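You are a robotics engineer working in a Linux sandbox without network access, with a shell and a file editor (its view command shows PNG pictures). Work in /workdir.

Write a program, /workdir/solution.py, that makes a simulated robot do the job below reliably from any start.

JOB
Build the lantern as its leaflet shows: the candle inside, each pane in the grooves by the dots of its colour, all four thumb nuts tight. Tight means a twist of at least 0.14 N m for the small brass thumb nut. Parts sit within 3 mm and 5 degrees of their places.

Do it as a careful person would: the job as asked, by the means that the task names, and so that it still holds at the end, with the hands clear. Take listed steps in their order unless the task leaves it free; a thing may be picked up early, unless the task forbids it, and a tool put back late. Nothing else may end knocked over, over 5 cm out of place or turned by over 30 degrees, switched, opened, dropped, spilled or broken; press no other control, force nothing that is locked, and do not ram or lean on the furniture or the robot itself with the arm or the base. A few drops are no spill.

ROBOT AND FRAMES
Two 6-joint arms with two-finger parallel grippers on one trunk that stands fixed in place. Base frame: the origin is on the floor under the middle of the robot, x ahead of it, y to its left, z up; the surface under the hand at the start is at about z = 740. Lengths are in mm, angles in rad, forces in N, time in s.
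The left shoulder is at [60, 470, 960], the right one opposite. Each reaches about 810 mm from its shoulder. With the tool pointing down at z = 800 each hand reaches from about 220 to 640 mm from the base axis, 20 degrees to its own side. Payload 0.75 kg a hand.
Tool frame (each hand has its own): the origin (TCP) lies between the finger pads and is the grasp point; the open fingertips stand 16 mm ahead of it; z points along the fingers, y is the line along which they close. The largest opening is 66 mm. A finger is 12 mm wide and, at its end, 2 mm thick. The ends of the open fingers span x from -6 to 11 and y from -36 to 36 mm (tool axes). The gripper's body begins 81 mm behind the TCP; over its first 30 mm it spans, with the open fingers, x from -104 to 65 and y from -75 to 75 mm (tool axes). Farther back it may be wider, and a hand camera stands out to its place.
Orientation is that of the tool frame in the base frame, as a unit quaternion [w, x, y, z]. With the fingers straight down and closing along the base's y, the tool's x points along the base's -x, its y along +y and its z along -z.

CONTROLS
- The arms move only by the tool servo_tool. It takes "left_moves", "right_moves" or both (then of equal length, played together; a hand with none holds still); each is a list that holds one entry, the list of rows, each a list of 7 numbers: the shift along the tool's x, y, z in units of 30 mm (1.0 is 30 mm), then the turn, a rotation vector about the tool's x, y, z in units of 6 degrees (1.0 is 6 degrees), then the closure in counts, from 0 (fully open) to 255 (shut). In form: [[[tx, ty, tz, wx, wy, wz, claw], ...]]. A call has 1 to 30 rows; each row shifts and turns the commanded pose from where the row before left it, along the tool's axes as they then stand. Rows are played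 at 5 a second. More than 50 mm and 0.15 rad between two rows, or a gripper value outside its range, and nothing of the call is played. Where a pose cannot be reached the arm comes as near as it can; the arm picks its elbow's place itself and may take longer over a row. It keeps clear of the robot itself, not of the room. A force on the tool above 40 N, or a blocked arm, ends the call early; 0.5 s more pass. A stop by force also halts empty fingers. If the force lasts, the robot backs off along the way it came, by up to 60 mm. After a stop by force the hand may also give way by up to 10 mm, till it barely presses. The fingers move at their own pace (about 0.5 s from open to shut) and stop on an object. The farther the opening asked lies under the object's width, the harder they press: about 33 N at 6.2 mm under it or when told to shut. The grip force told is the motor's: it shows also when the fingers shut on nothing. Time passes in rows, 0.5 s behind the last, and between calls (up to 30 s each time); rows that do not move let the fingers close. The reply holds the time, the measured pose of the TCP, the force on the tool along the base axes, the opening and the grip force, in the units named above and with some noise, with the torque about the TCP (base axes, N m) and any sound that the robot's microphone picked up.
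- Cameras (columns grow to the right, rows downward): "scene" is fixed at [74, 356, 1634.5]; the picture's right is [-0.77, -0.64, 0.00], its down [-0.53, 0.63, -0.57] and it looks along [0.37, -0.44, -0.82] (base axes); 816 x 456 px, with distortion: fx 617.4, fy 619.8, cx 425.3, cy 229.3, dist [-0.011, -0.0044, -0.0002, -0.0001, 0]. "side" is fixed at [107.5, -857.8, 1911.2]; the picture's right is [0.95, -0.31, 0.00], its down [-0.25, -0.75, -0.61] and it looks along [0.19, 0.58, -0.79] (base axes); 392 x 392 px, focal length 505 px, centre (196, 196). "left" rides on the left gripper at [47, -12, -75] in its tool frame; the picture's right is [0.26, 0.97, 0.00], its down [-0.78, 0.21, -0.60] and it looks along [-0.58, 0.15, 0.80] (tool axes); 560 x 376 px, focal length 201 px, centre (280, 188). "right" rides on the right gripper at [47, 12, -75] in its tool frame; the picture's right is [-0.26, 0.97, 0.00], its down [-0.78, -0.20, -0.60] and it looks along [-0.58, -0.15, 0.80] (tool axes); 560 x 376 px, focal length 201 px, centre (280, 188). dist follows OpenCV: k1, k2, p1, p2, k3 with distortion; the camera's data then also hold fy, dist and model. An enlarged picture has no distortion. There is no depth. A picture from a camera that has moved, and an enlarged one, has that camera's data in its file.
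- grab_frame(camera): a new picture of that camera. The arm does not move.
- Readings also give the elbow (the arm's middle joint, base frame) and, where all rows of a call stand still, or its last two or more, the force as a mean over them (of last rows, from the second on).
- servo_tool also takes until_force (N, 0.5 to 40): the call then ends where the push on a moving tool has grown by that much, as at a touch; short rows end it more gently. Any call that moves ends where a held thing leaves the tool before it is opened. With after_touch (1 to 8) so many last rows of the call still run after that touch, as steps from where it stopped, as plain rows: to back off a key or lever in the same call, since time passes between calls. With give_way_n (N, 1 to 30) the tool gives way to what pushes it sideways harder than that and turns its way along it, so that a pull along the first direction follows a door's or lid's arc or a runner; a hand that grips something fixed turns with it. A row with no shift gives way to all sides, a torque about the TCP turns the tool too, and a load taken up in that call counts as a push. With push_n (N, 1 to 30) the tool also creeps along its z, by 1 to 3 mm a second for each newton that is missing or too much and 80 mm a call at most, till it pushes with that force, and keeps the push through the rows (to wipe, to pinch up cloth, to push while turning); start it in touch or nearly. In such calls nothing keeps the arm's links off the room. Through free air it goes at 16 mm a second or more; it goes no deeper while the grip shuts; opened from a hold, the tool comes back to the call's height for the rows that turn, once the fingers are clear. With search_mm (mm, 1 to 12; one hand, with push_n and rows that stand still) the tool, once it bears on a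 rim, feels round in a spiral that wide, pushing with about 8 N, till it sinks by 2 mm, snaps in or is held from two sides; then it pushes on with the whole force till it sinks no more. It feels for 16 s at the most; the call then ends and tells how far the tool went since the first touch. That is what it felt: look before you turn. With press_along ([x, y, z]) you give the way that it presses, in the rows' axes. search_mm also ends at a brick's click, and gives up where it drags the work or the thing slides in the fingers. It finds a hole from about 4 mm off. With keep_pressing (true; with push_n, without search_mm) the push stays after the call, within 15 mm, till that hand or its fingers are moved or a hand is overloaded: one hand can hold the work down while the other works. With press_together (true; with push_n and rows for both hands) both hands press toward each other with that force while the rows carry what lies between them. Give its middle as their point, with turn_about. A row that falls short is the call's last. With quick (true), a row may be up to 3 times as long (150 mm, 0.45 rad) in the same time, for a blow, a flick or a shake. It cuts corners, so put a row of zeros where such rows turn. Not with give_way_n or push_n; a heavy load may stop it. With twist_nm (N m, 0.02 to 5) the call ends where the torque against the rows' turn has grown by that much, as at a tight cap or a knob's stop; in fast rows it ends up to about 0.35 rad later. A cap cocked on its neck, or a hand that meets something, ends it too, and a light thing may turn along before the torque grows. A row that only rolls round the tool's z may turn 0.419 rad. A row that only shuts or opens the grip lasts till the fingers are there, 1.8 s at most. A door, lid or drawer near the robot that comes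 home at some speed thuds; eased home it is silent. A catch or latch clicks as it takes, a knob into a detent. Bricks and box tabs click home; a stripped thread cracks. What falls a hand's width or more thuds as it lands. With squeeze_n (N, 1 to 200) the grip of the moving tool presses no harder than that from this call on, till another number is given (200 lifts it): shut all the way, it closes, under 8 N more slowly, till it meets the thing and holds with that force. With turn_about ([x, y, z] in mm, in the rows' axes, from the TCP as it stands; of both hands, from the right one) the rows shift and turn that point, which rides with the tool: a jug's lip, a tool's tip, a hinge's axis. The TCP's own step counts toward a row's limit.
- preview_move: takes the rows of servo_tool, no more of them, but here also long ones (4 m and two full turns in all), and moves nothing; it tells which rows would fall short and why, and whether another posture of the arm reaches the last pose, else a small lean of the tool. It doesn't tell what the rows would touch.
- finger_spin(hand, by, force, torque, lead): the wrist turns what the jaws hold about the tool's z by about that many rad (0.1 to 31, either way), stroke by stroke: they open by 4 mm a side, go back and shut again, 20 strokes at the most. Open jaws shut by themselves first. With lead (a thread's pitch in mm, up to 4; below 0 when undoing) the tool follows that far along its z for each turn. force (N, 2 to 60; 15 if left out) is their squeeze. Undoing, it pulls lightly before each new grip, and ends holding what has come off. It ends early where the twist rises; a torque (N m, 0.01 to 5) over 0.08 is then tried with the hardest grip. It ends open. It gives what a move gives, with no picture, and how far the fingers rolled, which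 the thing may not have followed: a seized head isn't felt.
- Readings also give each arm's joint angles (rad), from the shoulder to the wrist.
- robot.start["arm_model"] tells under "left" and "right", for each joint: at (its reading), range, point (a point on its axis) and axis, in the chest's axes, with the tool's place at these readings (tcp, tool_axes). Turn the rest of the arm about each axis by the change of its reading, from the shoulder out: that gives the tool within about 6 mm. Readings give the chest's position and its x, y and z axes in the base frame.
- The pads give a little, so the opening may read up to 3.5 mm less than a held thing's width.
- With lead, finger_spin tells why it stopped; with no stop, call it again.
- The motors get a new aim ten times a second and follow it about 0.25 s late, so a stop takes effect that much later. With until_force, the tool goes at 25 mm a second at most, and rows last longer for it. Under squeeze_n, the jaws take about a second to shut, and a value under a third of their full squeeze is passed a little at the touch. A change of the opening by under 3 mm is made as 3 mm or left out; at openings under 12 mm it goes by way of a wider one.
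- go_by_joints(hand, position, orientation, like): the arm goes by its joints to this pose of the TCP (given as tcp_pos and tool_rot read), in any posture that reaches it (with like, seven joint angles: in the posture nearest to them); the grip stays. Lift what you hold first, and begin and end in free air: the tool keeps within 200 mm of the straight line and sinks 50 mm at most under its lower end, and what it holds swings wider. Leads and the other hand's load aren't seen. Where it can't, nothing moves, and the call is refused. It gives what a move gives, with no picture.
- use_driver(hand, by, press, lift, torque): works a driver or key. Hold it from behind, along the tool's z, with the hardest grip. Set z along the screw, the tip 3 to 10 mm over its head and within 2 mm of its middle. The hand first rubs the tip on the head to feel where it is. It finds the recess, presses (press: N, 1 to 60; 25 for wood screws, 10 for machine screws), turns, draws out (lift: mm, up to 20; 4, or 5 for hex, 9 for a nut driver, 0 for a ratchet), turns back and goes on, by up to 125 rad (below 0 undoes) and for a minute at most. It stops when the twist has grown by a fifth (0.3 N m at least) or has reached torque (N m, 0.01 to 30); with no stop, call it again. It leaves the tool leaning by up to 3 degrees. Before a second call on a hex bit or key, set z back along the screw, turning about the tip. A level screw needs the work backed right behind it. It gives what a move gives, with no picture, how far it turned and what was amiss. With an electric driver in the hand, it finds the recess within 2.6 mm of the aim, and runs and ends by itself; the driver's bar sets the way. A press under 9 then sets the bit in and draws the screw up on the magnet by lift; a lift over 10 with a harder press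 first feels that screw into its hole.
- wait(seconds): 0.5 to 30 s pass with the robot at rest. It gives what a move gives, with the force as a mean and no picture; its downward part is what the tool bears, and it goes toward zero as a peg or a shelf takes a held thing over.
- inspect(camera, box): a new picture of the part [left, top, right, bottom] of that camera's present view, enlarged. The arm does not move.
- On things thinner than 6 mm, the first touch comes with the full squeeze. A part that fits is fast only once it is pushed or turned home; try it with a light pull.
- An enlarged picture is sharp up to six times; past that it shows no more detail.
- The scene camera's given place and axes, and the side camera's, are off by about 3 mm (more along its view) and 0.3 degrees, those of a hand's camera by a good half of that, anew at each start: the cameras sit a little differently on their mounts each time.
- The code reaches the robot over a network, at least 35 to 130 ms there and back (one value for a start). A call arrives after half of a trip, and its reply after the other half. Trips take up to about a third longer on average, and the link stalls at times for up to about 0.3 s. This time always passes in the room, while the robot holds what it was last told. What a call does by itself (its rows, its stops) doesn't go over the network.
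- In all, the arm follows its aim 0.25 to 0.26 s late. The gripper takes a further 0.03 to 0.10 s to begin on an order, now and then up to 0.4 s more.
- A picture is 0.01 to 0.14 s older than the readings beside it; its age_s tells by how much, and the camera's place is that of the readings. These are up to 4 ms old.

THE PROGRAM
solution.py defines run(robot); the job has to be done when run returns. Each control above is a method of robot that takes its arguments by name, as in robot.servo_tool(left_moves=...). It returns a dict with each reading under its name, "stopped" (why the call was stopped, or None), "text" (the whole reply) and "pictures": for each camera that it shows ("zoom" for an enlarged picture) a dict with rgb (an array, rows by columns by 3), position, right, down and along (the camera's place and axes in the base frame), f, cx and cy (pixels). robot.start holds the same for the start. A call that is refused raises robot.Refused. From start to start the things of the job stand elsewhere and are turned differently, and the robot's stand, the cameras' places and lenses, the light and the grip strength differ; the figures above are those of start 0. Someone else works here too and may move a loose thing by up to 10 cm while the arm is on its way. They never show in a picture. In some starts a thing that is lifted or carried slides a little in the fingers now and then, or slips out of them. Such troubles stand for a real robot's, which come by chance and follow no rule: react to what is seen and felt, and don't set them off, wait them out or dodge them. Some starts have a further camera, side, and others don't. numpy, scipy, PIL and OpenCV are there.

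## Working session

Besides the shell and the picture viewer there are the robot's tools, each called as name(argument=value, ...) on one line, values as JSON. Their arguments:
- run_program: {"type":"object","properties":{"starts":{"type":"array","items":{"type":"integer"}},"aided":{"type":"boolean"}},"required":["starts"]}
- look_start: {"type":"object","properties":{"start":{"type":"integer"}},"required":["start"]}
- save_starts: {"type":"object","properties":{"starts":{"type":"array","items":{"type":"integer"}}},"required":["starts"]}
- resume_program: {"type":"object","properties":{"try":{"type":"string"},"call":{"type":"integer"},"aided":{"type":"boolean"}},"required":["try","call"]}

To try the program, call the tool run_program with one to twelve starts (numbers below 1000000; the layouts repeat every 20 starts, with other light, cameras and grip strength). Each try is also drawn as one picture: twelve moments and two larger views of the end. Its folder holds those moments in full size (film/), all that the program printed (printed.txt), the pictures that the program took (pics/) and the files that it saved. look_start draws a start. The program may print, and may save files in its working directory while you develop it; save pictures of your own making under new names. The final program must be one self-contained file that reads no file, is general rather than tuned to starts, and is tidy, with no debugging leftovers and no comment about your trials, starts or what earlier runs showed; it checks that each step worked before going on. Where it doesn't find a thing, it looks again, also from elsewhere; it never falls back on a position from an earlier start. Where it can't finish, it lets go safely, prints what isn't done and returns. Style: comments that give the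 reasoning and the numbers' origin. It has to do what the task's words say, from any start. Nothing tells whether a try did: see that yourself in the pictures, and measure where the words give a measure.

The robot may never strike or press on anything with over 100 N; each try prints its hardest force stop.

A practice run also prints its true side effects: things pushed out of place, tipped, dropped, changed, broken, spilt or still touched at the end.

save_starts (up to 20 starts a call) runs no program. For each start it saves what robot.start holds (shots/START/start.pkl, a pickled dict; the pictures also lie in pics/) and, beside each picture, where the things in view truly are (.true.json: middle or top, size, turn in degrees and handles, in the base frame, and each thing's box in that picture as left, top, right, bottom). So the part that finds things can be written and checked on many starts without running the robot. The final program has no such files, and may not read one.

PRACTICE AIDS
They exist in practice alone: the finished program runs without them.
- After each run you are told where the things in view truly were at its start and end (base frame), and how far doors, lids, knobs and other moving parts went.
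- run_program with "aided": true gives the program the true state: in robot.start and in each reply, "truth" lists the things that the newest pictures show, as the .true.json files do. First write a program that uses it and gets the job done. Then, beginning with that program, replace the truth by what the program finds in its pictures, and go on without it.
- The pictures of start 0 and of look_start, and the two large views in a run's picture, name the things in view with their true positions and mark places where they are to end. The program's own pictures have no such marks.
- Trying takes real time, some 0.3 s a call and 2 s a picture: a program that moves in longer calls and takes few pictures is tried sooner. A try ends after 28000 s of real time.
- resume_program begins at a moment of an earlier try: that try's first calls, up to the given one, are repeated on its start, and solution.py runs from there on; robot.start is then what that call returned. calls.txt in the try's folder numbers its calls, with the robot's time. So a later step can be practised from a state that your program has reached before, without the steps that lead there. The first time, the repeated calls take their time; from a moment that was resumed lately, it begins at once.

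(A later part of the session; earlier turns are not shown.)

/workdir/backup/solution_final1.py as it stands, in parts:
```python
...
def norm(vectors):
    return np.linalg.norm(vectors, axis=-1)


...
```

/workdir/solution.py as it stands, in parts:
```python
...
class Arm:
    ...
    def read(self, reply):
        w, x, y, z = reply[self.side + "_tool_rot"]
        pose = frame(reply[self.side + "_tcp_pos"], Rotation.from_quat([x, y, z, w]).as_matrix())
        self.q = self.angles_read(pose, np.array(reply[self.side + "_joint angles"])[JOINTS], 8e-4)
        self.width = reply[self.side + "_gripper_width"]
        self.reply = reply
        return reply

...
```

run_program(starts=[200,201,202,203,205,206,207,209,224,228,233,235])

```text
start 200: the program ran to its end; ended at 1930 s after 1173 calls; force stops 0; side effects: none; picture: runs/046_start200/film.png
truly, at the start (base frame, mm): weighted lantern base middle [422.0, -77.0, 812.0], turned 125.0 degrees; grooved post middle [495.0, -287.0, 800.0], turned -90.0 degrees; grooved post middle [495.0, -339.0, 800.0], turned -90.0 degrees; grooved post middle [495.0, -391.0, 800.0], turned -90.0 degrees; grooved post middle [495.0, -443.0, 800.0], turned -90.0 degrees; red pane middle [471.0, 216.0, 798.0], turned -3.0 degrees; yellow pane middle [473.0, 266.0, 798.0], turned -3.0 degrees; blue pane middle [465.0, 116.0, 798.0], turned -3.0 degrees; green pane middle [468.0, 166.0, 798.0], turned -3.0 degrees; battery candle middle [365.0, 73.0, 761.0], turned 22.0 degrees; lantern roof middle [350.0, -434.0, 759.0], turned -38.0 degrees; small brass thumb nut middle [306.0, -205.0, 748.0], turned -163.0 degrees; small brass thumb nut middle [336.0, -309.0, 748.0], turned -97.0 degrees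; small brass thumb nut middle [360.0, -208.0, 748.0], turned 38.0 degrees; small brass thumb nut middle [432.0, -313.0, 748.0], turned 133.0 degrees; pane holder middle [469.0, 191.0, 753.0], turned -93.0 degrees
truly, at the end (base frame, mm): weighted lantern base middle [367.0, -95.0, 812.0], turned 134.0 degrees; grooved post middle [301.0, -94.0, 812.0], turned -46.0 degrees; grooved post middle [366.0, -161.0, 812.0], turned -138.0 degrees; grooved post middle [368.0, -28.0, 812.0], turned -133.0 degrees; grooved post middle [433.0, -96.0, 812.0], turned -139.0 degrees; red pane middle [401.0, -61.0, 814.0], turned -46.0 degrees; yellow pane middle [334.0, -61.0, 814.0], turned 44.0 degrees; blue pane middle [333.0, -127.0, 814.0], turned 135.0 degrees; green pane middle [399.0, -128.0, 814.0], turned 44.0 degrees; battery candle middle [368.0, -94.0, 779.0], turned -23.0 degrees; lantern roof middle [366.0, -94.0, 885.0], turned -46.0 degrees; small brass thumb nut middle [433.0, -96.0, 884.0], turned -87.0 degrees; small brass thumb nut middle [368.0, -28.0, 884.0], turned -132.0 degrees; small brass thumb nut middle [300.0, -94.0, 884.0], turned 155.0 degrees; small brass thumb nut middle [366.0, -161.0, 884.0], turned 71.0 degrees; pane holder middle [469.0, 191.0, 753.0], turned -93.0 degrees
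A nut was twisted with 0.15 N m, and has settled to an estimated 0.19 N m.
A nut was twisted with 0.15 N m, and has settled to an estimated 0.18 N m.
A nut was twisted with 0.15 N m, and has settled to an estimated 0.18 N m.
A nut was twisted with 0.15 N m, and has settled to an estimated 0.18 N m.
The lantern is built.

start 201: the program ran to its end; ended at 1953 s after 1218 calls; force stops 0; side effects: none; picture: runs/046_start201/film.png
truly, at the start (base frame, mm): weighted lantern base middle [375.0, -73.0, 812.0], turned 81.0 degrees; grooved post middle [496.0, -273.0, 800.0], turned -95.0 degrees; grooved post middle [492.0, -324.0, 800.0], turned -95.0 degrees; grooved post middle [488.0, -376.0, 800.0], turned -95.0 degrees; grooved post middle [483.0, -428.0, 800.0], turned -95.0 degrees; red pane middle [469.0, 151.0, 798.0], turned -11.0 degrees; yellow pane middle [479.0, 200.0, 798.0], turned -11.0 degrees; blue pane middle [449.0, 53.0, 798.0], turned -11.0 degrees; green pane middle [459.0, 102.0, 798.0], turned -11.0 degrees; battery candle middle [314.0, 123.0, 761.0], turned 143.0 degrees; lantern roof middle [361.0, -377.0, 759.0], turned -97.0 degrees; small brass thumb nut middle [458.0, -189.0, 748.0], turned 111.0 degrees; small brass thumb nut middle [291.0, -261.0, 748.0], turned -75.0 degrees; small brass thumb nut middle [316.0, -184.0, 748.0], turned 84.0 degrees; small brass thumb nut middle [368.0, -256.0, 748.0], turned 103.0 degrees; pane holder middle [464.0, 126.0, 753.0], turned -101.0 degrees
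truly, at the end (base frame, mm): weighted lantern base middle [349.0, -100.0, 812.0], turned 80.0 degrees; grooved post middle [295.0, -138.0, 812.0], turned -9.0 degrees; grooved post middle [387.0, -154.0, 812.0], turned -102.0 degrees; grooved post middle [311.0, -45.0, 812.0], turned -101.0 degrees; grooved post middle [404.0, -62.0, 812.0], turned -98.0 degrees; red pane middle [396.0, -108.0, 814.0], turned -100.0 degrees; yellow pane middle [358.0, -54.0, 814.0], turned -10.0 degrees; blue pane middle [303.0, -92.0, 814.0], turned 80.0 degrees; green pane middle [342.0, -146.0, 814.0], turned 171.0 degrees; battery candle middle [350.0, -100.0, 779.0], turned 21.0 degrees; lantern roof middle [349.0, -100.0, 885.0], turned -100.0 degrees; small brass thumb nut middle [295.0, -138.0, 884.0], turned -82.0 degrees; small brass thumb nut middle [403.0, -61.0, 884.0], turned -14.0 degrees; small brass thumb nut middle [387.0, -154.0, 884.0], turned -129.0 degrees; small brass thumb nut middle [311.0, -45.0, 884.0], turned -146.0 degrees; pane holder middle [464.0, 126.0, 753.0], turned -101.0 degrees
A nut was twisted with 0.18 N m, and has settled to an estimated 0.20 N m.
Trouble: the nut isn't at [ 371. -254.] any more
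A nut was twisted with 0.20 N m, and has settled to an estimated 0.22 N m.
A nut was twisted with 0.15 N m, and has settled to an estimated 0.18 N m.
A nut was twisted with 0.21 N m, and has settled to an estimated 0.24 N m.
The lantern is built.

start 202: the program ran to its end; ended at 1869 s after 1176 calls; force stops 0; side effects: none; picture: runs/046_start202/film.png
truly, at the start (base frame, mm): weighted lantern base middle [430.0, 69.0, 812.0], turned 100.0 degrees; grooved post middle [495.0, -137.0, 800.0], turned -90.0 degrees; grooved post middle [495.0, -189.0, 800.0], turned -90.0 degrees; grooved post middle [495.0, -241.0, 800.0], turned -90.0 degrees; grooved post middle [495.0, -293.0, 800.0], turned -90.0 degrees; red pane middle [470.0, 296.0, 798.0], turned 3.0 degrees; yellow pane middle [467.0, 346.0, 798.0], turned 3.0 degrees; blue pane middle [475.0, 196.0, 798.0], turned 3.0 degrees; green pane middle [472.0, 246.0, 798.0], turned 3.0 degrees; battery candle middle [328.0, 290.0, 761.0], turned 37.0 degrees; lantern roof middle [345.0, -354.0, 759.0], turned 29.0 degrees; small brass thumb nut middle [323.0, -27.0, 748.0], turned -149.0 degrees; small brass thumb nut middle [356.0, -124.0, 748.0], turned -133.0 degrees; small brass thumb nut middle [486.0, -61.0, 748.0], turned 91.0 degrees; small brass thumb nut middle [309.0, -119.0, 748.0], turned -40.0 degrees; pane holder middle [471.0, 271.0, 753.0], turned -87.0 degrees
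truly, at the end (base frame, mm): weighted lantern base middle [351.0, -100.0, 812.0], turned 85.0 degrees; grooved post middle [300.0, -143.0, 812.0], turned -94.0 degrees; grooved post middle [308.0, -50.0, 812.0], turned -92.0 degrees; grooved post middle [394.0, -151.0, 812.0], turned 173.0 degrees; grooved post middle [402.0, -57.0, 812.0], turned -92.0 degrees; red pane middle [399.0, -104.0, 814.0], turned -95.0 degrees; yellow pane middle [355.0, -54.0, 814.0], turned -5.0 degrees; blue pane middle [304.0, -97.0, 814.0], turned 85.0 degrees; green pane middle [347.0, -147.0, 814.0], turned 176.0 degrees; battery candle middle [352.0, -100.0, 779.0], turned -126.0 degrees; lantern roof middle [351.0, -100.0, 885.0], turned -5.0 degrees; small brass thumb nut middle [308.0, -50.0, 884.0], turned 165.0 degrees; small brass thumb nut middle [395.0, -151.0, 884.0], turned 154.0 degrees; small brass thumb nut middle [301.0, -144.0, 884.0], turned -151.0 degrees; small brass thumb nut middle [402.0, -57.0, 884.0], turned -67.0 degrees; pane holder middle [471.0, 271.0, 753.0], turned -87.0 degrees
A nut was twisted with 0.21 N m, and has settled to an estimated 0.24 N m.
A nut was twisted with 0.20 N m, and has settled to an estimated 0.23 N m.
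A nut was twisted with 0.21 N m, and has settled to an estimated 0.23 N m.
A nut was twisted with 0.20 N m, and has settled to an estimated 0.23 N m.
The lantern is built.

start 203: the program ran to its end; ended at 2165 s after 1286 calls; force stops 0; side effects: none; picture: runs/046_start203/film.png
truly, at the start (base frame, mm): weighted lantern base middle [451.0, 57.0, 812.0], turned -87.0 degrees; grooved post middle [495.0, -187.0, 800.0], turned -90.0 degrees; grooved post middle [495.0, -239.0, 800.0], turned -90.0 degrees; grooved post middle [495.0, -291.0, 800.0], turned -90.0 degrees; grooved post middle [495.0, -343.0, 800.0], turned -90.0 degrees; red pane middle [388.0, 306.0, 798.0], turned -5.0 degrees; yellow pane middle [393.0, 356.0, 798.0], turned -5.0 degrees; blue pane middle [379.0, 207.0, 798.0], turned -5.0 degrees; green pane middle [384.0, 256.0, 798.0], turned -5.0 degrees; battery candle middle [332.0, 139.0, 761.0], turned -103.0 degrees; lantern roof middle [361.0, -348.0, 759.0], turned -64.0 degrees; small brass thumb nut middle [320.0, -35.0, 748.0], turned -38.0 degrees; small brass thumb nut middle [375.0, -220.0, 748.0], turned 83.0 degrees; small brass thumb nut middle [508.0, -124.0, 748.0], turned -59.0 degrees; small brass thumb nut middle [387.0, -80.0, 748.0], turned 14.0 degrees; post holder middle [495.0, -265.0, 753.0], turned -90.0 degrees
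truly, at the end (base frame, mm): weighted lantern base middle [349.0, -108.0, 812.0], turned -75.0 degrees; grooved post middle [316.0, -165.0, 812.0], turned -73.0 degrees; grooved post middle [292.0, -74.0, 812.0], turned -168.0 degrees; grooved post middle [407.0, -141.0, 812.0], turned -165.0 degrees; grooved post middle [383.0, -50.0, 812.0], turned -164.0 degrees; red pane middle [304.0, -120.0, 814.0], turned 105.0 degrees; yellow pane middle [361.0, -153.0, 814.0], turned -165.0 degrees; blue pane middle [396.0, -96.0, 814.0], turned -75.0 degrees; green pane middle [338.0, -63.0, 814.0], turned 15.0 degrees; battery candle middle [350.0, -109.0, 779.0], turned 137.0 degrees; lantern roof middle [349.0, -108.0, 885.0], turned -75.0 degrees; small brass thumb nut middle [292.0, -75.0, 884.0], turned 85.0 degrees; small brass thumb nut middle [316.0, -165.0, 884.0], turned 96.0 degrees; small brass thumb nut middle [383.0, -50.0, 884.0], turned -158.0 degrees; small brass thumb nut middle [407.0, -141.0, 884.0], turned -78.0 degrees; pane holder middle [386.0, 281.0, 753.0], turned -95.0 degrees
Trouble: the nut isn't at [394. -76.] any more
A nut was twisted with 0.21 N m, and has settled to an estimated 0.24 N m.
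A nut was twisted with 0.16 N m, and has settled to an estimated 0.20 N m.
A nut was twisted with 0.20 N m, and has settled to an estimated 0.23 N m.
A nut was twisted with 0.19 N m, and has settled to an estimated 0.21 N m.
The lantern is built.

start 205: the program ran to its end; ended at 1902 s after 1196 calls; force stops 0; side effects: none; picture: runs/046_start205/film.png
truly, at the start (base frame, mm): weighted lantern base middle [456.0, -96.0, 812.0], turned 19.0 degrees; grooved post middle [532.0, -357.0, 800.0], turned -86.0 degrees; grooved post middle [536.0, -408.0, 800.0], turned -86.0 degrees; grooved post middle [540.0, -460.0, 800.0], turned -86.0 degrees; grooved post middle [544.0, -512.0, 800.0], turned -86.0 degrees; red pane middle [492.0, 174.0, 798.0], turned 12.0 degrees; yellow pane middle [481.0, 222.0, 798.0], turned 12.0 degrees; blue pane middle [513.0, 76.0, 798.0], turned 12.0 degrees; green pane middle [503.0, 125.0, 798.0], turned 12.0 degrees; battery candle middle [385.0, 40.0, 761.0], turned 106.0 degrees; lantern roof middle [397.0, -457.0, 759.0], turned -85.0 degrees; small brass thumb nut middle [368.0, -288.0, 748.0], turned -172.0 degrees; small brass thumb nut middle [525.0, -233.0, 748.0], turned 176.0 degrees; small brass thumb nut middle [478.0, -230.0, 748.0], turned 169.0 degrees; small brass thumb nut middle [569.0, -270.0, 748.0], turned 93.0 degrees; pane holder middle [497.0, 149.0, 753.0], turned -78.0 degrees
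truly, at the end (base frame, mm): weighted lantern base middle [402.0, -142.0, 812.0], turned -8.0 degrees; grooved post middle [443.0, -195.0, 812.0], turned -8.0 degrees; grooved post middle [455.0, -102.0, 812.0], turned -97.0 degrees; grooved post middle [362.0, -89.0, 812.0], turned 85.0 degrees; grooved post middle [350.0, -182.0, 812.0], turned -7.0 degrees; red pane middle [396.0, -188.0, 814.0], turned 172.0 degrees; yellow pane middle [448.0, -148.0, 814.0], turned -98.0 degrees; blue pane middle [408.0, -95.0, 814.0], turned -7.0 degrees; green pane middle [356.0, -136.0, 814.0], turned 82.0 degrees; battery candle middle [402.0, -142.0, 779.0], turned 124.0 degrees; lantern roof middle [402.0, -142.0, 885.0], turned -8.0 degrees; small brass thumb nut middle [455.0, -102.0, 884.0], turned -43.0 degrees; small brass thumb nut middle [362.0, -90.0, 884.0], turned -77.0 degrees; small brass thumb nut middle [443.0, -195.0, 884.0], turned 166.0 degrees; small brass thumb nut middle [350.0, -183.0, 884.0], turned 32.0 degrees; pane holder middle [497.0, 149.0, 753.0], turned -78.0 degrees
Trouble: the candle isn't at [382.  43.] any more
A nut was twisted with 0.17 N m, and has settled to an estimated 0.20 N m.
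A nut was twisted with 0.16 N m, and has settled to an estimated 0.19 N m.
A nut was twisted with 0.18 N m, and has settled to an estimated 0.21 N m.
A nut was twisted with 0.13 N m, and has settled to an estimated 0.18 N m.
The lantern is built.

start 206: the program ran to its end; ended at 2080 s after 1326 calls; force stops 0; side effects: none; picture: runs/046_start206/film.png
truly, at the start (base frame, mm): weighted lantern base middle [390.0, -27.0, 812.0], turned 52.0 degrees; grooved post middle [488.0, -239.0, 800.0], turned -89.0 degrees; grooved post middle [489.0, -291.0, 800.0], turned -89.0 degrees; grooved post middle [490.0, -343.0, 800.0], turned -89.0 degrees; grooved post middle [490.0, -395.0, 800.0], turned -89.0 degrees; red pane middle [459.0, 238.0, 798.0], turned -22.0 degrees; yellow pane middle [478.0, 284.0, 798.0], turned -22.0 degrees; blue pane middle [422.0, 145.0, 798.0], turned -22.0 degrees; green pane middle [441.0, 191.0, 798.0], turned -22.0 degrees; battery candle middle [321.0, 133.0, 761.0], turned 59.0 degrees; lantern roof middle [342.0, -427.0, 759.0], turned 103.0 degrees; small brass thumb nut middle [295.0, -170.0, 748.0], turned -29.0 degrees; small brass thumb nut middle [396.0, -227.0, 748.0], turned -52.0 degrees; small brass thumb nut middle [466.0, -179.0, 748.0], turned 19.0 degrees; small brass thumb nut middle [309.0, -295.0, 748.0], turned -93.0 degrees; pane holder middle [450.0, 215.0, 753.0], turned -112.0 degrees
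truly, at the end (base frame, mm): weighted lantern base middle [354.0, -114.0, 812.0], turned 17.0 degrees; grooved post middle [323.0, -173.0, 812.0], turned -75.0 degrees; grooved post middle [295.0, -83.0, 812.0], turned -162.0 degrees; grooved post middle [413.0, -145.0, 812.0], turned -163.0 degrees; grooved post middle [385.0, -56.0, 812.0], turned -161.0 degrees; red pane middle [368.0, -159.0, 814.0], turned 17.0 degrees; yellow pane middle [400.0, -100.0, 814.0], turned -73.0 degrees; blue pane middle [340.0, -70.0, 814.0], turned 17.0 degrees; green pane middle [309.0, -128.0, 814.0], turned 107.0 degrees; battery candle middle [355.0, -115.0, 779.0], turned 117.0 degrees; lantern roof middle [354.0, -114.0, 885.0], turned 107.0 degrees; small brass thumb nut middle [385.0, -56.0, 884.0], turned -72.0 degrees; small brass thumb nut middle [323.0, -173.0, 884.0], turned -25.0 degrees; small brass thumb nut middle [295.0, -83.0, 884.0], turned 14.0 degrees; small brass thumb nut middle [413.0, -146.0, 884.0], turned -161.0 degrees; pane holder middle [450.0, 215.0, 753.0], turned -112.0 degrees
A nut was twisted with 0.16 N m, and has settled to an estimated 0.19 N m.
A nut was twisted with 0.11 N m, and has settled to an estimated 0.18 N m.
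A nut was twisted with 0.16 N m, and has settled to an estimated 0.18 N m.
A nut was twisted with 0.05 N m, and has settled to an estimated 0.06 N m.
Trouble: a nut isn't tight
A nut was twisted with 0.16 N m, and has settled to an estimated 0.18 N m.
The lantern is built.

start 207: the program ran to its end; ended at 2502 s after 1491 calls; force stops 0; side effects: none; picture: runs/046_start207/film.png
truly, at the start (base frame, mm): weighted lantern base middle [477.0, -7.0, 812.0], turned -119.0 degrees; grooved post middle [532.0, -257.0, 800.0], turned -90.0 degrees; grooved post middle [532.0, -309.0, 800.0], turned -90.0 degrees; grooved post middle [532.0, -361.0, 800.0], turned -90.0 degrees; grooved post middle [532.0, -413.0, 800.0], turned -90.0 degrees; red pane middle [519.0, 230.0, 798.0], turned 0.0 degrees; yellow pane middle [519.0, 280.0, 798.0], turned 0.0 degrees; blue pane middle [519.0, 130.0, 798.0], turned 0.0 degrees; green pane middle [519.0, 180.0, 798.0], turned 0.0 degrees; battery candle middle [361.0, 187.0, 761.0], turned 63.0 degrees; lantern roof middle [404.0, -319.0, 759.0], turned -79.0 degrees; small brass thumb nut middle [434.0, -147.0, 748.0], turned 149.0 degrees; small brass thumb nut middle [350.0, -73.0, 748.0], turned -89.0 degrees; small brass thumb nut middle [484.0, -169.0, 748.0], turned -165.0 degrees; small brass thumb nut middle [542.0, -169.0, 748.0], turned 80.0 degrees; pane holder middle [519.0, 205.0, 753.0], turned -90.0 degrees
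truly, at the end (base frame, mm): weighted lantern base middle [408.0, -162.0, 812.0], turned -88.0 degrees; grooved post middle [363.0, -211.0, 812.0], turned -90.0 degrees; grooved post middle [361.0, -116.0, 812.0], turned -178.0 degrees; grooved post middle [457.0, -208.0, 812.0], turned -179.0 degrees; grooved post middle [455.0, -114.0, 812.0], turned -177.0 degrees; red pane middle [362.0, -164.0, 814.0], turned 91.0 degrees; yellow pane middle [410.0, -209.0, 814.0], turned -178.0 degrees; blue pane middle [456.0, -162.0, 814.0], turned -89.0 degrees; green pane middle [408.0, -116.0, 814.0], turned 1.0 degrees; battery candle middle [409.0, -163.0, 779.0], turned 21.0 degrees; lantern roof middle [408.0, -162.0, 885.0], turned -89.0 degrees; small brass thumb nut middle [360.0, -116.0, 884.0], turned 21.0 degrees; small brass thumb nut middle [454.0, -114.0, 884.0], turned 58.0 degrees; small brass thumb nut middle [457.0, -208.0, 884.0], turned -164.0 degrees; small brass thumb nut middle [363.0, -210.0, 884.0], turned 160.0 degrees; pane holder middle [519.0, 205.0, 753.0], turned -90.0 degrees
A nut was twisted with 0.13 N m, and has settled to an estimated 0.18 N m.
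A nut was twisted with 0.12 N m, and has settled to an estimated 0.18 N m.
A nut was twisted with 0.14 N m, and has settled to an estimated 0.18 N m.
A nut was twisted with 0.15 N m, and has settled to an estimated 0.20 N m.
The lantern is built.

start 209: the program ran to its end; ended at 2504 s after 1465 calls; force stops 0; side effects: none; picture: runs/046_start209/film.png
truly, at the start (base frame, mm): weighted lantern base middle [455.0, -91.0, 812.0], turned -87.0 degrees; grooved post middle [482.0, -233.0, 800.0], turned -89.0 degrees; grooved post middle [483.0, -285.0, 800.0], turned -89.0 degrees; grooved post middle [484.0, -337.0, 800.0], turned -89.0 degrees; grooved post middle [485.0, -389.0, 800.0], turned -89.0 degrees; red pane middle [446.0, 273.0, 798.0], turned 18.0 degrees; yellow pane middle [431.0, 320.0, 798.0], turned 18.0 degrees; blue pane middle [477.0, 178.0, 798.0], turned 18.0 degrees; green pane middle [462.0, 225.0, 798.0], turned 18.0 degrees; battery candle middle [335.0, 25.0, 761.0], turned 75.0 degrees; lantern roof middle [354.0, -342.0, 759.0], turned -16.0 degrees; small brass thumb nut middle [397.0, 40.0, 748.0], turned 39.0 degrees; small brass thumb nut middle [337.0, -172.0, 748.0], turned 23.0 degrees; small brass thumb nut middle [353.0, -119.0, 748.0], turned -53.0 degrees; small brass thumb nut middle [425.0, -217.0, 748.0], turned -171.0 degrees; post holder middle [484.0, -311.0, 753.0], turned -89.0 degrees
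truly, at the end (base frame, mm): weighted lantern base middle [378.0, -99.0, 812.0], turned -48.0 degrees; grooved post middle [375.0, -165.0, 812.0], turned -48.0 degrees; grooved post middle [312.0, -96.0, 812.0], turned -138.0 degrees; grooved post middle [445.0, -102.0, 812.0], turned -138.0 degrees; grooved post middle [382.0, -33.0, 812.0], turned -135.0 degrees; red pane middle [344.0, -131.0, 814.0], turned 133.0 degrees; yellow pane middle [409.0, -134.0, 814.0], turned 42.0 degrees; blue pane middle [414.0, -68.0, 814.0], turned -47.0 degrees; green pane middle [347.0, -65.0, 814.0], turned 42.0 degrees; battery candle middle [378.0, -100.0, 779.0], turned -37.0 degrees; lantern roof middle [378.0, -100.0, 885.0], turned 42.0 degrees; small brass thumb nut middle [381.0, -33.0, 884.0], turned -68.0 degrees; small brass thumb nut middle [445.0, -102.0, 884.0], turned -14.0 degrees; small brass thumb nut middle [312.0, -96.0, 884.0], turned -25.0 degrees; small brass thumb nut middle [375.0, -166.0, 884.0], turned 71.0 degrees; large brass thumb nut middle [280.0, 505.0, 749.0], turned 90.0 degrees
Trouble: the candle isn't at [333.  25.] any more
A nut was twisted with 0.13 N m, and has settled to an estimated 0.18 N m.
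A nut was twisted with 0.13 N m, and has settled to an estimated 0.18 N m.
A nut was twisted with 0.14 N m, and has settled to an estimated 0.19 N m.
A nut was twisted with 0.12 N m, and has settled to an estimated 0.18 N m.
The lantern is built.

start 224: the program ran to its end; ended at 2473 s after 1400 calls; force stops 0; side effects: none; picture: runs/046_start224/film.png
truly, at the start (base frame, mm): weighted lantern base middle [493.0, 48.0, 812.0], turned -83.0 degrees; grooved post middle [550.0, -185.0, 800.0], turned -92.0 degrees; grooved post middle [549.0, -237.0, 800.0], turned -92.0 degrees; grooved post middle [547.0, -289.0, 800.0], turned -92.0 degrees; grooved post middle [546.0, -341.0, 800.0], turned -92.0 degrees; red pane middle [446.0, 316.0, 798.0], turned 24.0 degrees; yellow pane middle [426.0, 362.0, 798.0], turned 24.0 degrees; blue pane middle [487.0, 225.0, 798.0], turned 24.0 degrees; green pane middle [467.0, 271.0, 798.0], turned 24.0 degrees; battery candle middle [367.0, 95.0, 761.0], turned -20.0 degrees; lantern roof middle [417.0, -299.0, 759.0], turned -95.0 degrees; small brass thumb nut middle [468.0, -72.0, 748.0], turned -39.0 degrees; small brass thumb nut middle [348.0, -85.0, 748.0], turned 133.0 degrees; small brass thumb nut middle [378.0, 36.0, 748.0], turned -151.0 degrees; small brass thumb nut middle [545.0, -125.0, 748.0], turned 177.0 degrees; pane holder middle [456.0, 293.0, 753.0], turned -66.0 degrees
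truly, at the end (base frame, mm): weighted lantern base middle [375.0, -114.0, 812.0], turned -100.0 degrees; grooved post middle [321.0, -152.0, 812.0], turned -10.0 degrees; grooved post middle [413.0, -168.0, 812.0], turned 170.0 degrees; grooved post middle [337.0, -59.0, 812.0], turned -100.0 degrees; grooved post middle [429.0, -76.0, 812.0], turned -98.0 degrees; red pane middle [329.0, -106.0, 814.0], turned 80.0 degrees; yellow pane middle [367.0, -160.0, 814.0], turned 171.0 degrees; blue pane middle [421.0, -122.0, 814.0], turned -101.0 degrees; green pane middle [383.0, -68.0, 814.0], turned -10.0 degrees; battery candle middle [375.0, -114.0, 779.0], turned 15.0 degrees; lantern roof middle [375.0, -114.0, 885.0], turned -100.0 degrees; small brass thumb nut middle [320.0, -152.0, 884.0], turned -175.0 degrees; small brass thumb nut middle [413.0, -169.0, 884.0], turned -13.0 degrees; small brass thumb nut middle [337.0, -60.0, 884.0], turned -50.0 degrees; small brass thumb nut middle [429.0, -76.0, 884.0], turned 127.0 degrees; large brass thumb nut middle [330.0, 555.0, 749.0], turned 90.0 degrees
A nut was twisted with 0.18 N m, and has settled to an estimated 0.21 N m.
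A nut was twisted with 0.19 N m, and has settled to an estimated 0.22 N m.
A nut was twisted with 0.19 N m, and has settled to an estimated 0.22 N m.
Trouble: the nut isn't at [431.  55.] any more
A nut was twisted with 0.19 N m, and has settled to an estimated 0.22 N m.
The lantern is built.

start 228: the program ran to its end; ended at 3080 s after 1872 calls; force stops 0; side effects: none; picture: runs/046_start228/film.png
truly, at the start (base frame, mm): weighted lantern base middle [484.0, 17.0, 812.0], turned -95.0 degrees; grooved post middle [537.0, -232.0, 800.0], turned -85.0 degrees; grooved post middle [541.0, -284.0, 800.0], turned -85.0 degrees; grooved post middle [545.0, -336.0, 800.0], turned -85.0 degrees; grooved post middle [550.0, -387.0, 800.0], turned -85.0 degrees; red pane middle [500.0, 271.0, 798.0], turned -16.0 degrees; yellow pane middle [515.0, 319.0, 798.0], turned -16.0 degrees; blue pane middle [472.0, 175.0, 798.0], turned -16.0 degrees; green pane middle [486.0, 223.0, 798.0], turned -16.0 degrees; battery candle middle [358.0, -15.0, 761.0], turned -57.0 degrees; lantern roof middle [414.0, -301.0, 759.0], turned -87.0 degrees; small brass thumb nut middle [393.0, -116.0, 748.0], turned -72.0 degrees; small brass thumb nut middle [395.0, -178.0, 748.0], turned 89.0 degrees; small brass thumb nut middle [467.0, -119.0, 748.0], turned -17.0 degrees; small brass thumb nut middle [555.0, -161.0, 748.0], turned 105.0 degrees; pane holder middle [493.0, 247.0, 753.0], turned -106.0 degrees
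truly, at the end (base frame, mm): weighted lantern base middle [389.0, -153.0, 812.0], turned -98.0 degrees; grooved post middle [336.0, -192.0, 812.0], turned -99.0 degrees; grooved post middle [349.0, -99.0, 812.0], turned -98.0 degrees; grooved post middle [428.0, -206.0, 812.0], turned 171.0 degrees; grooved post middle [442.0, -113.0, 812.0], turned 173.0 degrees; red pane middle [343.0, -145.0, 814.0], turned 81.0 degrees; yellow pane middle [382.0, -198.0, 814.0], turned 172.0 degrees; blue pane middle [435.0, -159.0, 814.0], turned -99.0 degrees; green pane middle [396.0, -106.0, 814.0], turned -9.0 degrees; battery candle middle [389.0, -152.0, 779.0], turned -20.0 degrees; lantern roof middle [388.0, -153.0, 885.0], turned -99.0 degrees; small brass thumb nut middle [335.0, -192.0, 884.0], turned -141.0 degrees; small brass thumb nut middle [428.0, -206.0, 884.0], turned 70.0 degrees; small brass thumb nut middle [349.0, -99.0, 884.0], turned 25.0 degrees; small brass thumb nut middle [442.0, -113.0, 884.0], turned 68.0 degrees; large brass thumb nut middle [330.0, 555.0, 749.0], turned 90.0 degrees
A nut was twisted with 0.10 N m, and has settled to an estimated 0.18 N m.
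Trouble: the fingers have rolled off the nut
A nut was twisted with 0.10 N m, and has settled to an estimated 0.18 N m.
A nut was twisted with 0.12 N m, and has settled to an estimated 0.18 N m.
A nut was twisted with 0.11 N m, and has settled to an estimated 0.18 N m.
The lantern is built.

start 233: the program ran to its end; ended at 2161 s after 1394 calls; force stops 0; side effects: none; picture: runs/046_start233/film.png
truly, at the start (base frame, mm): weighted lantern base middle [451.0, 62.0, 812.0], turned 104.0 degrees; grooved post middle [511.0, -189.0, 800.0], turned -80.0 degrees; grooved post middle [520.0, -240.0, 800.0], turned -80.0 degrees; grooved post middle [529.0, -291.0, 800.0], turned -80.0 degrees; grooved post middle [539.0, -342.0, 800.0], turned -80.0 degrees; red pane middle [531.0, 317.0, 798.0], turned 0.0 degrees; yellow pane middle [531.0, 367.0, 798.0], turned 0.0 degrees; blue pane middle [532.0, 217.0, 798.0], turned 0.0 degrees; green pane middle [531.0, 267.0, 798.0], turned 0.0 degrees; battery candle middle [360.0, 189.0, 761.0], turned -51.0 degrees; lantern roof middle [390.0, -310.0, 759.0], turned -92.0 degrees; small brass thumb nut middle [341.0, -22.0, 748.0], turned -4.0 degrees; small brass thumb nut middle [398.0, -138.0, 748.0], turned 52.0 degrees; small brass thumb nut middle [440.0, -60.0, 748.0], turned 62.0 degrees; small brass thumb nut middle [554.0, -89.0, 748.0], turned 77.0 degrees; pane holder middle [531.0, 292.0, 753.0], turned -90.0 degrees
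truly, at the end (base frame, mm): weighted lantern base middle [374.0, -117.0, 812.0], turned 99.0 degrees; grooved post middle [334.0, -170.0, 812.0], turned -82.0 degrees; grooved post middle [320.0, -77.0, 812.0], turned -170.0 degrees; grooved post middle [427.0, -156.0, 812.0], turned -174.0 degrees; grooved post middle [413.0, -64.0, 812.0], turned -168.0 degrees; red pane middle [420.0, -109.0, 814.0], turned -82.0 degrees; yellow pane middle [366.0, -71.0, 814.0], turned 8.0 degrees; blue pane middle [327.0, -123.0, 814.0], turned 98.0 degrees; green pane middle [380.0, -163.0, 814.0], turned -171.0 degrees; battery candle middle [373.0, -116.0, 779.0], turned -65.0 degrees; lantern roof middle [374.0, -117.0, 885.0], turned -82.0 degrees; small brass thumb nut middle [320.0, -78.0, 884.0], turned 137.0 degrees; small brass thumb nut middle [413.0, -64.0, 884.0], turned -122.0 degrees; small brass thumb nut middle [334.0, -171.0, 884.0], turned 136.0 degrees; small brass thumb nut middle [427.0, -157.0, 884.0], turned -143.0 degrees; large brass thumb nut middle [330.0, 605.0, 749.0], turned 90.0 degrees
A nut was twisted with 0.21 N m, and has settled to an estimated 0.24 N m.
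A nut was twisted with 0.18 N m, and has settled to an estimated 0.21 N m.
A nut was twisted with 0.17 N m, and has settled to an estimated 0.20 N m.
A nut was twisted with 0.19 N m, and has settled to an estimated 0.22 N m.
The lantern is built.

start 235: the program ran to its end; ended at 2489 s after 1418 calls; force stops 0; side effects: none; picture: runs/046_start235/film.png
truly, at the start (base frame, mm): weighted lantern base middle [358.0, 54.0, 812.0], turned 96.0 degrees; grooved post middle [436.0, -88.0, 800.0], turned -95.0 degrees; grooved post middle [431.0, -140.0, 800.0], turned -95.0 degrees; grooved post middle [426.0, -192.0, 800.0], turned -95.0 degrees; grooved post middle [421.0, -244.0, 800.0], turned -95.0 degrees; red pane middle [409.0, 285.0, 798.0], turned 4.0 degrees; yellow pane middle [405.0, 335.0, 798.0], turned 4.0 degrees; blue pane middle [415.0, 185.0, 798.0], turned 4.0 degrees; green pane middle [412.0, 235.0, 798.0], turned 4.0 degrees; battery candle middle [272.0, 169.0, 761.0], turned -111.0 degrees; lantern roof middle [293.0, -267.0, 759.0], turned 13.0 degrees; small brass thumb nut middle [247.0, 57.0, 748.0], turned 174.0 degrees; small brass thumb nut middle [271.0, -54.0, 748.0], turned -123.0 degrees; small brass thumb nut middle [327.0, -78.0, 748.0], turned 106.0 degrees; small brass thumb nut middle [319.0, -134.0, 748.0], turned 167.0 degrees; post holder middle [429.0, -166.0, 753.0], turned -95.0 degrees
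truly, at the end (base frame, mm): weighted lantern base middle [288.0, -75.0, 812.0], turned 87.0 degrees; grooved post middle [239.0, -119.0, 812.0], turned -91.0 degrees; grooved post middle [332.0, -125.0, 812.0], turned 175.0 degrees; grooved post middle [243.0, -26.0, 812.0], turned -93.0 degrees; grooved post middle [338.0, -31.0, 812.0], turned -90.0 degrees; red pane middle [335.0, -78.0, 814.0], turned -94.0 degrees; yellow pane middle [290.0, -29.0, 814.0], turned -3.0 degrees; blue pane middle [241.0, -72.0, 814.0], turned 87.0 degrees; green pane middle [285.0, -122.0, 814.0], turned 177.0 degrees; battery candle middle [288.0, -75.0, 779.0], turned 23.0 degrees; lantern roof middle [288.0, -75.0, 885.0], turned -3.0 degrees; small brass thumb nut middle [338.0, -31.0, 884.0], turned -117.0 degrees; small brass thumb nut middle [244.0, -26.0, 884.0], turned -159.0 degrees; small brass thumb nut middle [333.0, -125.0, 884.0], turned 64.0 degrees; small brass thumb nut middle [239.0, -120.0, 884.0], turned 8.0 degrees; red rosette middle [315.0, 605.0, 745.0], turned -90.0 degrees
A nut was twisted with 0.17 N m, and has settled to an estimated 0.20 N m.
A nut was twisted with 0.17 N m, and has settled to an estimated 0.19 N m.
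A nut was twisted with 0.15 N m, and has settled to an estimated 0.20 N m.
A nut was twisted with 0.13 N m, and has settled to an estimated 0.18 N m.
The lantern is built.
```

```bash
cd /workdir; ls runs/046_start206 runs/046_start206/film | tr '\n' ' '; cat > chk.py <<'EOF'
import numpy as np
# x y yaw: base | 4 posts | red yellow blue green | candle | roof | 4 nuts   (true end poses as reported)
D={200:"367 -95 134 301 -94 -46 366 -161 -138 368 -28 -133 433 -96 -139 401 -61 -46 334 -61 44 333 -127 135 399 -128 44 368 -94 0 366 -94 -46 433 -96 0 368 -28 0 300 -94 0 366 -161 0",
201:"349 -100 80 295 -138 -9 387 -154 -102 311 -45 -101 404 -62 -98 396 -108 -100 358 -54 -10 303 -92 80 342 -146 171 350 -100 0 349 -100 -100 295 -138 0 403 -61 0 387 -154 0 311 -45 0",
202:"351 -100 85 300 -143 -94 308 -50 -92 394 -151 173 402 -57 -92 399 -104 -95 355 -54 -5 304 -97 85 347 -147 176 352 -100 0 351 -100 -5 308 -50 0 395 -151 0 301 -144 0 402 -57 0",
203:"349 -108 -75 316 -165 -73 292 -74 -168 407 -141 -165 383 -50 -164 304 -120 105 361 -153 -165 396 -96 -75 338 -63 15 350 -109 0 349 -108 -75 292 -75 0 316 -165 0 383 -50 0 407 -141 0",
205:"402 -142 -8 443 -195 -8 455 -102 -97 362 -89 85 350 -182 -7 396 -188 172 448 -148 -98 408 -95 -7 356 -136 82 402 -142 0 402 -142 -8 455 -102 0 362 -90 0 443 -195 0 350 -183 0",
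206:"354 -114 17 323 -173 -75 295 -83 -162 413 -145 -163 385 -56 -161 368 -159 17 400 -100 -73 340 -70 17 309 -128 107 355 -115 0 354 -114 107 385 -56 0 323 -173 0 295 -83 0 413 -146 0",
207:"408 -162 -88 363 -211 -90 361 -116 -178 457 -208 -179 455 -114 -177 362 -164 91 410 -209 -178 456 -162 -89 408 -116 1 409 -163 0 408 -162 -89 360 -116 0 454 -114 0 457 -208 0 363 -210 0",
209:"378 -99 -48 375 -165 -48 312 -96 -138 445 -102 -138 382 -33 -135 344 -131 133 409 -134 42 414 -68 -47 347 -65 42 378 -100 0 378 -100 42 381 -33 0 445 -102 0 312 -96 0 375 -166 0",
224:"375 -114 -100 321 -152 -10 413 -168 170 337 -59 -100 429 -76 -98 329 -106 80 367 -160 171 421 -122 -101 383 -68 -10 375 -114 0 375 -114 -100 320 -152 0 413 -169 0 337 -60 0 429 -76 0",
228:"389 -153 -98 336 -192 -99 349 -99 -98 428 -206 171 442 -113 173 343 -145 81 382 -198 172 435 -159 -99 396 -106 -9 389 -152 0 388 -153 -99 335 -192 0 428 -206 0 349 -99 0 442 -113 0",
233:"374 -117 99 334 -170 -82 320 -77 -170 427 -156 -174 413 -64 -168 420 -109 -82 366 -71 8 327 -123 98 380 -163 -171 373 -116 0 374 -117 -82 320 -78 0 413 -64 0 334 -171 0 427 -157 0",
235:"288 -75 87 239 -119 -91 332 -125 175 243 -26 -93 338 -31 -90 335 -78 -94 290 -29 -3 241 -72 87 285 -122 177 288 -75 0 288 -75 -3 338 -31 0 244 -26 0 333 -125 0 239 -120 0"}
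for s,t in D.items():
    a=np.array(t.split(),float).reshape(-1,3); b=a[0]; y=np.radians(b[2]); p=(a[1:,:2]-b[:2])@np.array([[np.cos(y),-np.sin(y)],[np.sin(y),np.cos(y)]])
    want=np.vstack([np.sign(p[:4])*47,[(0,-47),(47,0),(0,47),(-47,0)],[(0,0),(0,0)],np.sign(p[10:])*47])
    d=(a[1:,2]-b[2]+45)%90-45
    print(s,'worst mm %.1f'%np.linalg.norm(p-want,axis=1).max(),'worst deg %.0f'%abs(np.r_[d[:8],d[9]]).max(),'corners',len({tuple(w) for w in want[:4]}),len({tuple(w) for w in want[10:]}))
EOF
python3 chk.py; grep -l "held thing left" runs/0[234]*/note.txt | tr '\n' ' '
```

```text
runs/046_start206: calls.txt film film.png pics printed.txt solution.py  runs/046_start206/film: 00_0s.png 01_69s.png 02_127s.png 03_202s.png 04_319s.png 05_492s.png 06_755s.png 07_929s.png 08_1147s.png 09_1416s.png 10_1748s.png 11_2080s.png 200 worst mm 1.4 worst deg 3 corners 4 4
201 worst mm 1.2 worst deg 2 corners 4 4
202 worst mm 1.6 worst deg 3 corners 4 4
203 worst mm 1.6 worst deg 3 corners 4 4
205 worst mm 1.5 worst deg 3 corners 4 4
206 worst mm 1.4 worst deg 2 corners 4 4
207 worst mm 1.9 worst deg 2 corners 4 4
209 worst mm 1.2 worst deg 3 corners 4 4
224 worst mm 0.6 worst deg 2 corners 4 4
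228 worst mm 1.6 worst deg 1 corners 4 4
233 worst mm 1.5 worst deg 3 corners 4 4
235 worst mm 1.0 worst deg 3 corners 4 4
runs/025_start45/note.txt runs/027_start48/note.txt runs/027_start51/note.txt runs/027_start59/note.txt runs/030_start52/note.txt runs/031_start52/note.txt runs/034_start52/note.txt runs/036_start64/note.txt runs/036_start65/note.txt runs/036_start68/note.txt runs/036_start69/note.txt runs/036_start74/note.txt runs/041_start48/note.txt runs/041_start52/note.txt runs/041_start57/note.txt runs/041_start58/note.txt runs/042_start40/note.txt runs/044_start52/note.txt runs/045_start104/note.txt runs/045_start110/note.txt runs/045_start111/note.txt runs/045_start115/note.txt runs/045_start118/note.txt runs/045_start119/note.txt 
```

View /workdir/runs/046_start206/film.png

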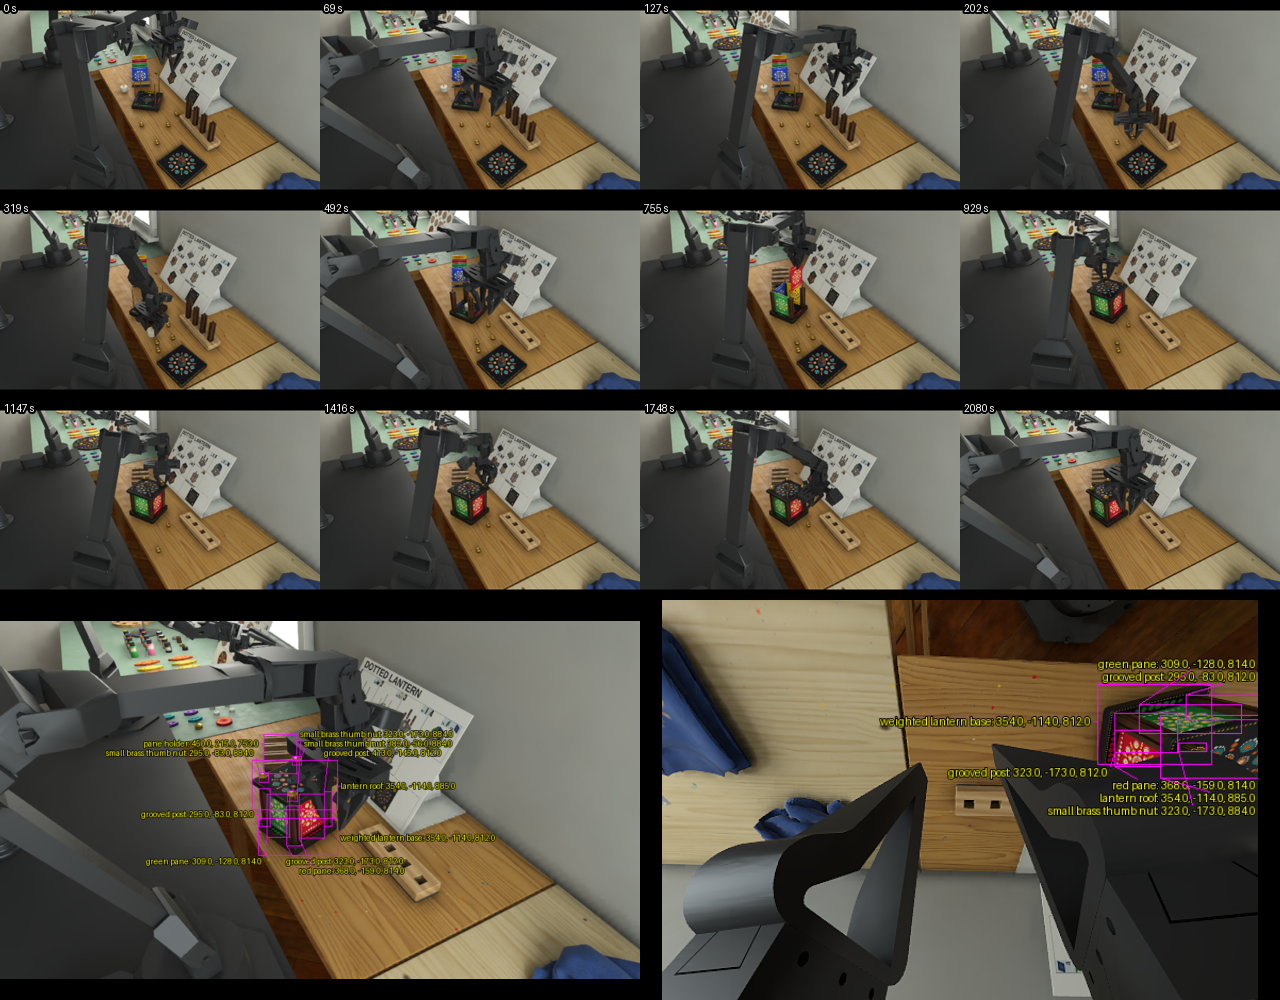

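```bash
cd /workdir && cmp solution.py backup/solution_final1.py && echo same && wc -l solution.py && python -c "import ast;ast.parse(open('solution.py').read());print('parses')" && grep -nE "open\(|pickle|truth|imwrite|np\.load|np\.save" solution.py | head; ls runs | grep '^046'; for d in runs/046_*; do echo "== $d"; tail -n 12 $d/printed.txt; done
```

```text
same
2435 solution.py
parses
046_start200
046_start201
046_start202
046_start203
046_start205
046_start206
046_start207
046_start209
046_start224
046_start228
046_start233
046_start235
== runs/046_start200
A nut was twisted with 0.15 N m, and has settled to an estimated 0.19 N m.
A nut was twisted with 0.15 N m, and has settled to an estimated 0.18 N m.
A nut was twisted with 0.15 N m, and has settled to an estimated 0.18 N m.
A nut was twisted with 0.15 N m, and has settled to an estimated 0.18 N m.
The lantern is built.
== runs/046_start201
A nut was twisted with 0.18 N m, and has settled to an estimated 0.20 N m.
Trouble: the nut isn't at [ 371. -254.] any more
A nut was twisted with 0.20 N m, and has settled to an estimated 0.22 N m.
A nut was twisted with 0.15 N m, and has settled to an estimated 0.18 N m.
A nut was twisted with 0.21 N m, and has settled to an estimated 0.24 N m.
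The lantern is built.
== runs/046_start202
A nut was twisted with 0.21 N m, and has settled to an estimated 0.24 N m.
A nut was twisted with 0.20 N m, and has settled to an estimated 0.23 N m.
A nut was twisted with 0.21 N m, and has settled to an estimated 0.23 N m.
A nut was twisted with 0.20 N m, and has settled to an estimated 0.23 N m.
The lantern is built.
== runs/046_start203
Trouble: the nut isn't at [394. -76.] any more
A nut was twisted with 0.21 N m, and has settled to an estimated 0.24 N m.
A nut was twisted with 0.16 N m, and has settled to an estimated 0.20 N m.
A nut was twisted with 0.20 N m, and has settled to an estimated 0.23 N m.
A nut was twisted with 0.19 N m, and has settled to an estimated 0.21 N m.
The lantern is built.
== runs/046_start205
Trouble: the candle isn't at [382.  43.] any more
A nut was twisted with 0.17 N m, and has settled to an estimated 0.20 N m.
A nut was twisted with 0.16 N m, and has settled to an estimated 0.19 N m.
A nut was twisted with 0.18 N m, and has settled to an estimated 0.21 N m.
A nut was twisted with 0.13 N m, and has settled to an estimated 0.18 N m.
The lantern is built.
== runs/046_start206
A nut was twisted with 0.16 N m, and has settled to an estimated 0.19 N m.
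A nut was twisted with 0.11 N m, and has settled to an estimated 0.18 N m.
A nut was twisted with 0.16 N m, and has settled to an estimated 0.18 N m.
A nut was twisted with 0.05 N m, and has settled to an estimated 0.06 N m.
Trouble: a nut isn't tight
A nut was twisted with 0.16 N m, and has settled to an estimated 0.18 N m.
The lantern is built.
== runs/046_start207
A nut was twisted with 0.13 N m, and has settled to an estimated 0.18 N m.
A nut was twisted with 0.12 N m, and has settled to an estimated 0.18 N m.
A nut was twisted with 0.14 N m, and has settled to an estimated 0.18 N m.
A nut was twisted with 0.15 N m, and has settled to an estimated 0.20 N m.
The lantern is built.
== runs/046_start209
Trouble: the candle isn't at [333.  25.] any more
A nut was twisted with 0.13 N m, and has settled to an estimated 0.18 N m.
A nut was twisted with 0.13 N m, and has settled to an estimated 0.18 N m.
A nut was twisted with 0.14 N m, and has settled to an estimated 0.19 N m.
A nut was twisted with 0.12 N m, and has settled to an estimated 0.18 N m.
The lantern is built.
== runs/046_start224
A nut was twisted with 0.18 N m, and has settled to an estimated 0.21 N m.
A nut was twisted with 0.19 N m, and has settled to an estimated 0.22 N m.
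A nut was twisted with 0.19 N m, and has settled to an estimated 0.22 N m.
Trouble: the nut isn't at [431.  55.] any more
A nut was twisted with 0.19 N m, and has settled to an estimated 0.22 N m.
The lantern is built.
== runs/046_start228
A nut was twisted with 0.10 N m, and has settled to an estimated 0.18 N m.
Trouble: the fingers have rolled off the nut
A nut was twisted with 0.10 N m, and has settled to an estimated 0.18 N m.
A nut was twisted with 0.12 N m, and has settled to an estimated 0.18 N m.
A nut was twisted with 0.11 N m, and has settled to an estimated 0.18 N m.
The lantern is built.
== runs/046_start233
A nut was twisted with 0.21 N m, and has settled to an estimated 0.24 N m.
A nut was twisted with 0.18 N m, and has settled to an estimated 0.21 N m.
A nut was twisted with 0.17 N m, and has settled to an estimated 0.20 N m.
A nut was twisted with 0.19 N m, and has settled to an estimated 0.22 N m.
The lantern is built.
== runs/046_start235
A nut was twisted with 0.17 N m, and has settled to an estimated 0.20 N m.
A nut was twisted with 0.17 N m, and has settled to an estimated 0.19 N m.
A nut was twisted with 0.15 N m, and has settled to an estimated 0.20 N m.
A nut was twisted with 0.13 N m, and has settled to an estimated 0.18 N m.
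The lantern is built.
```

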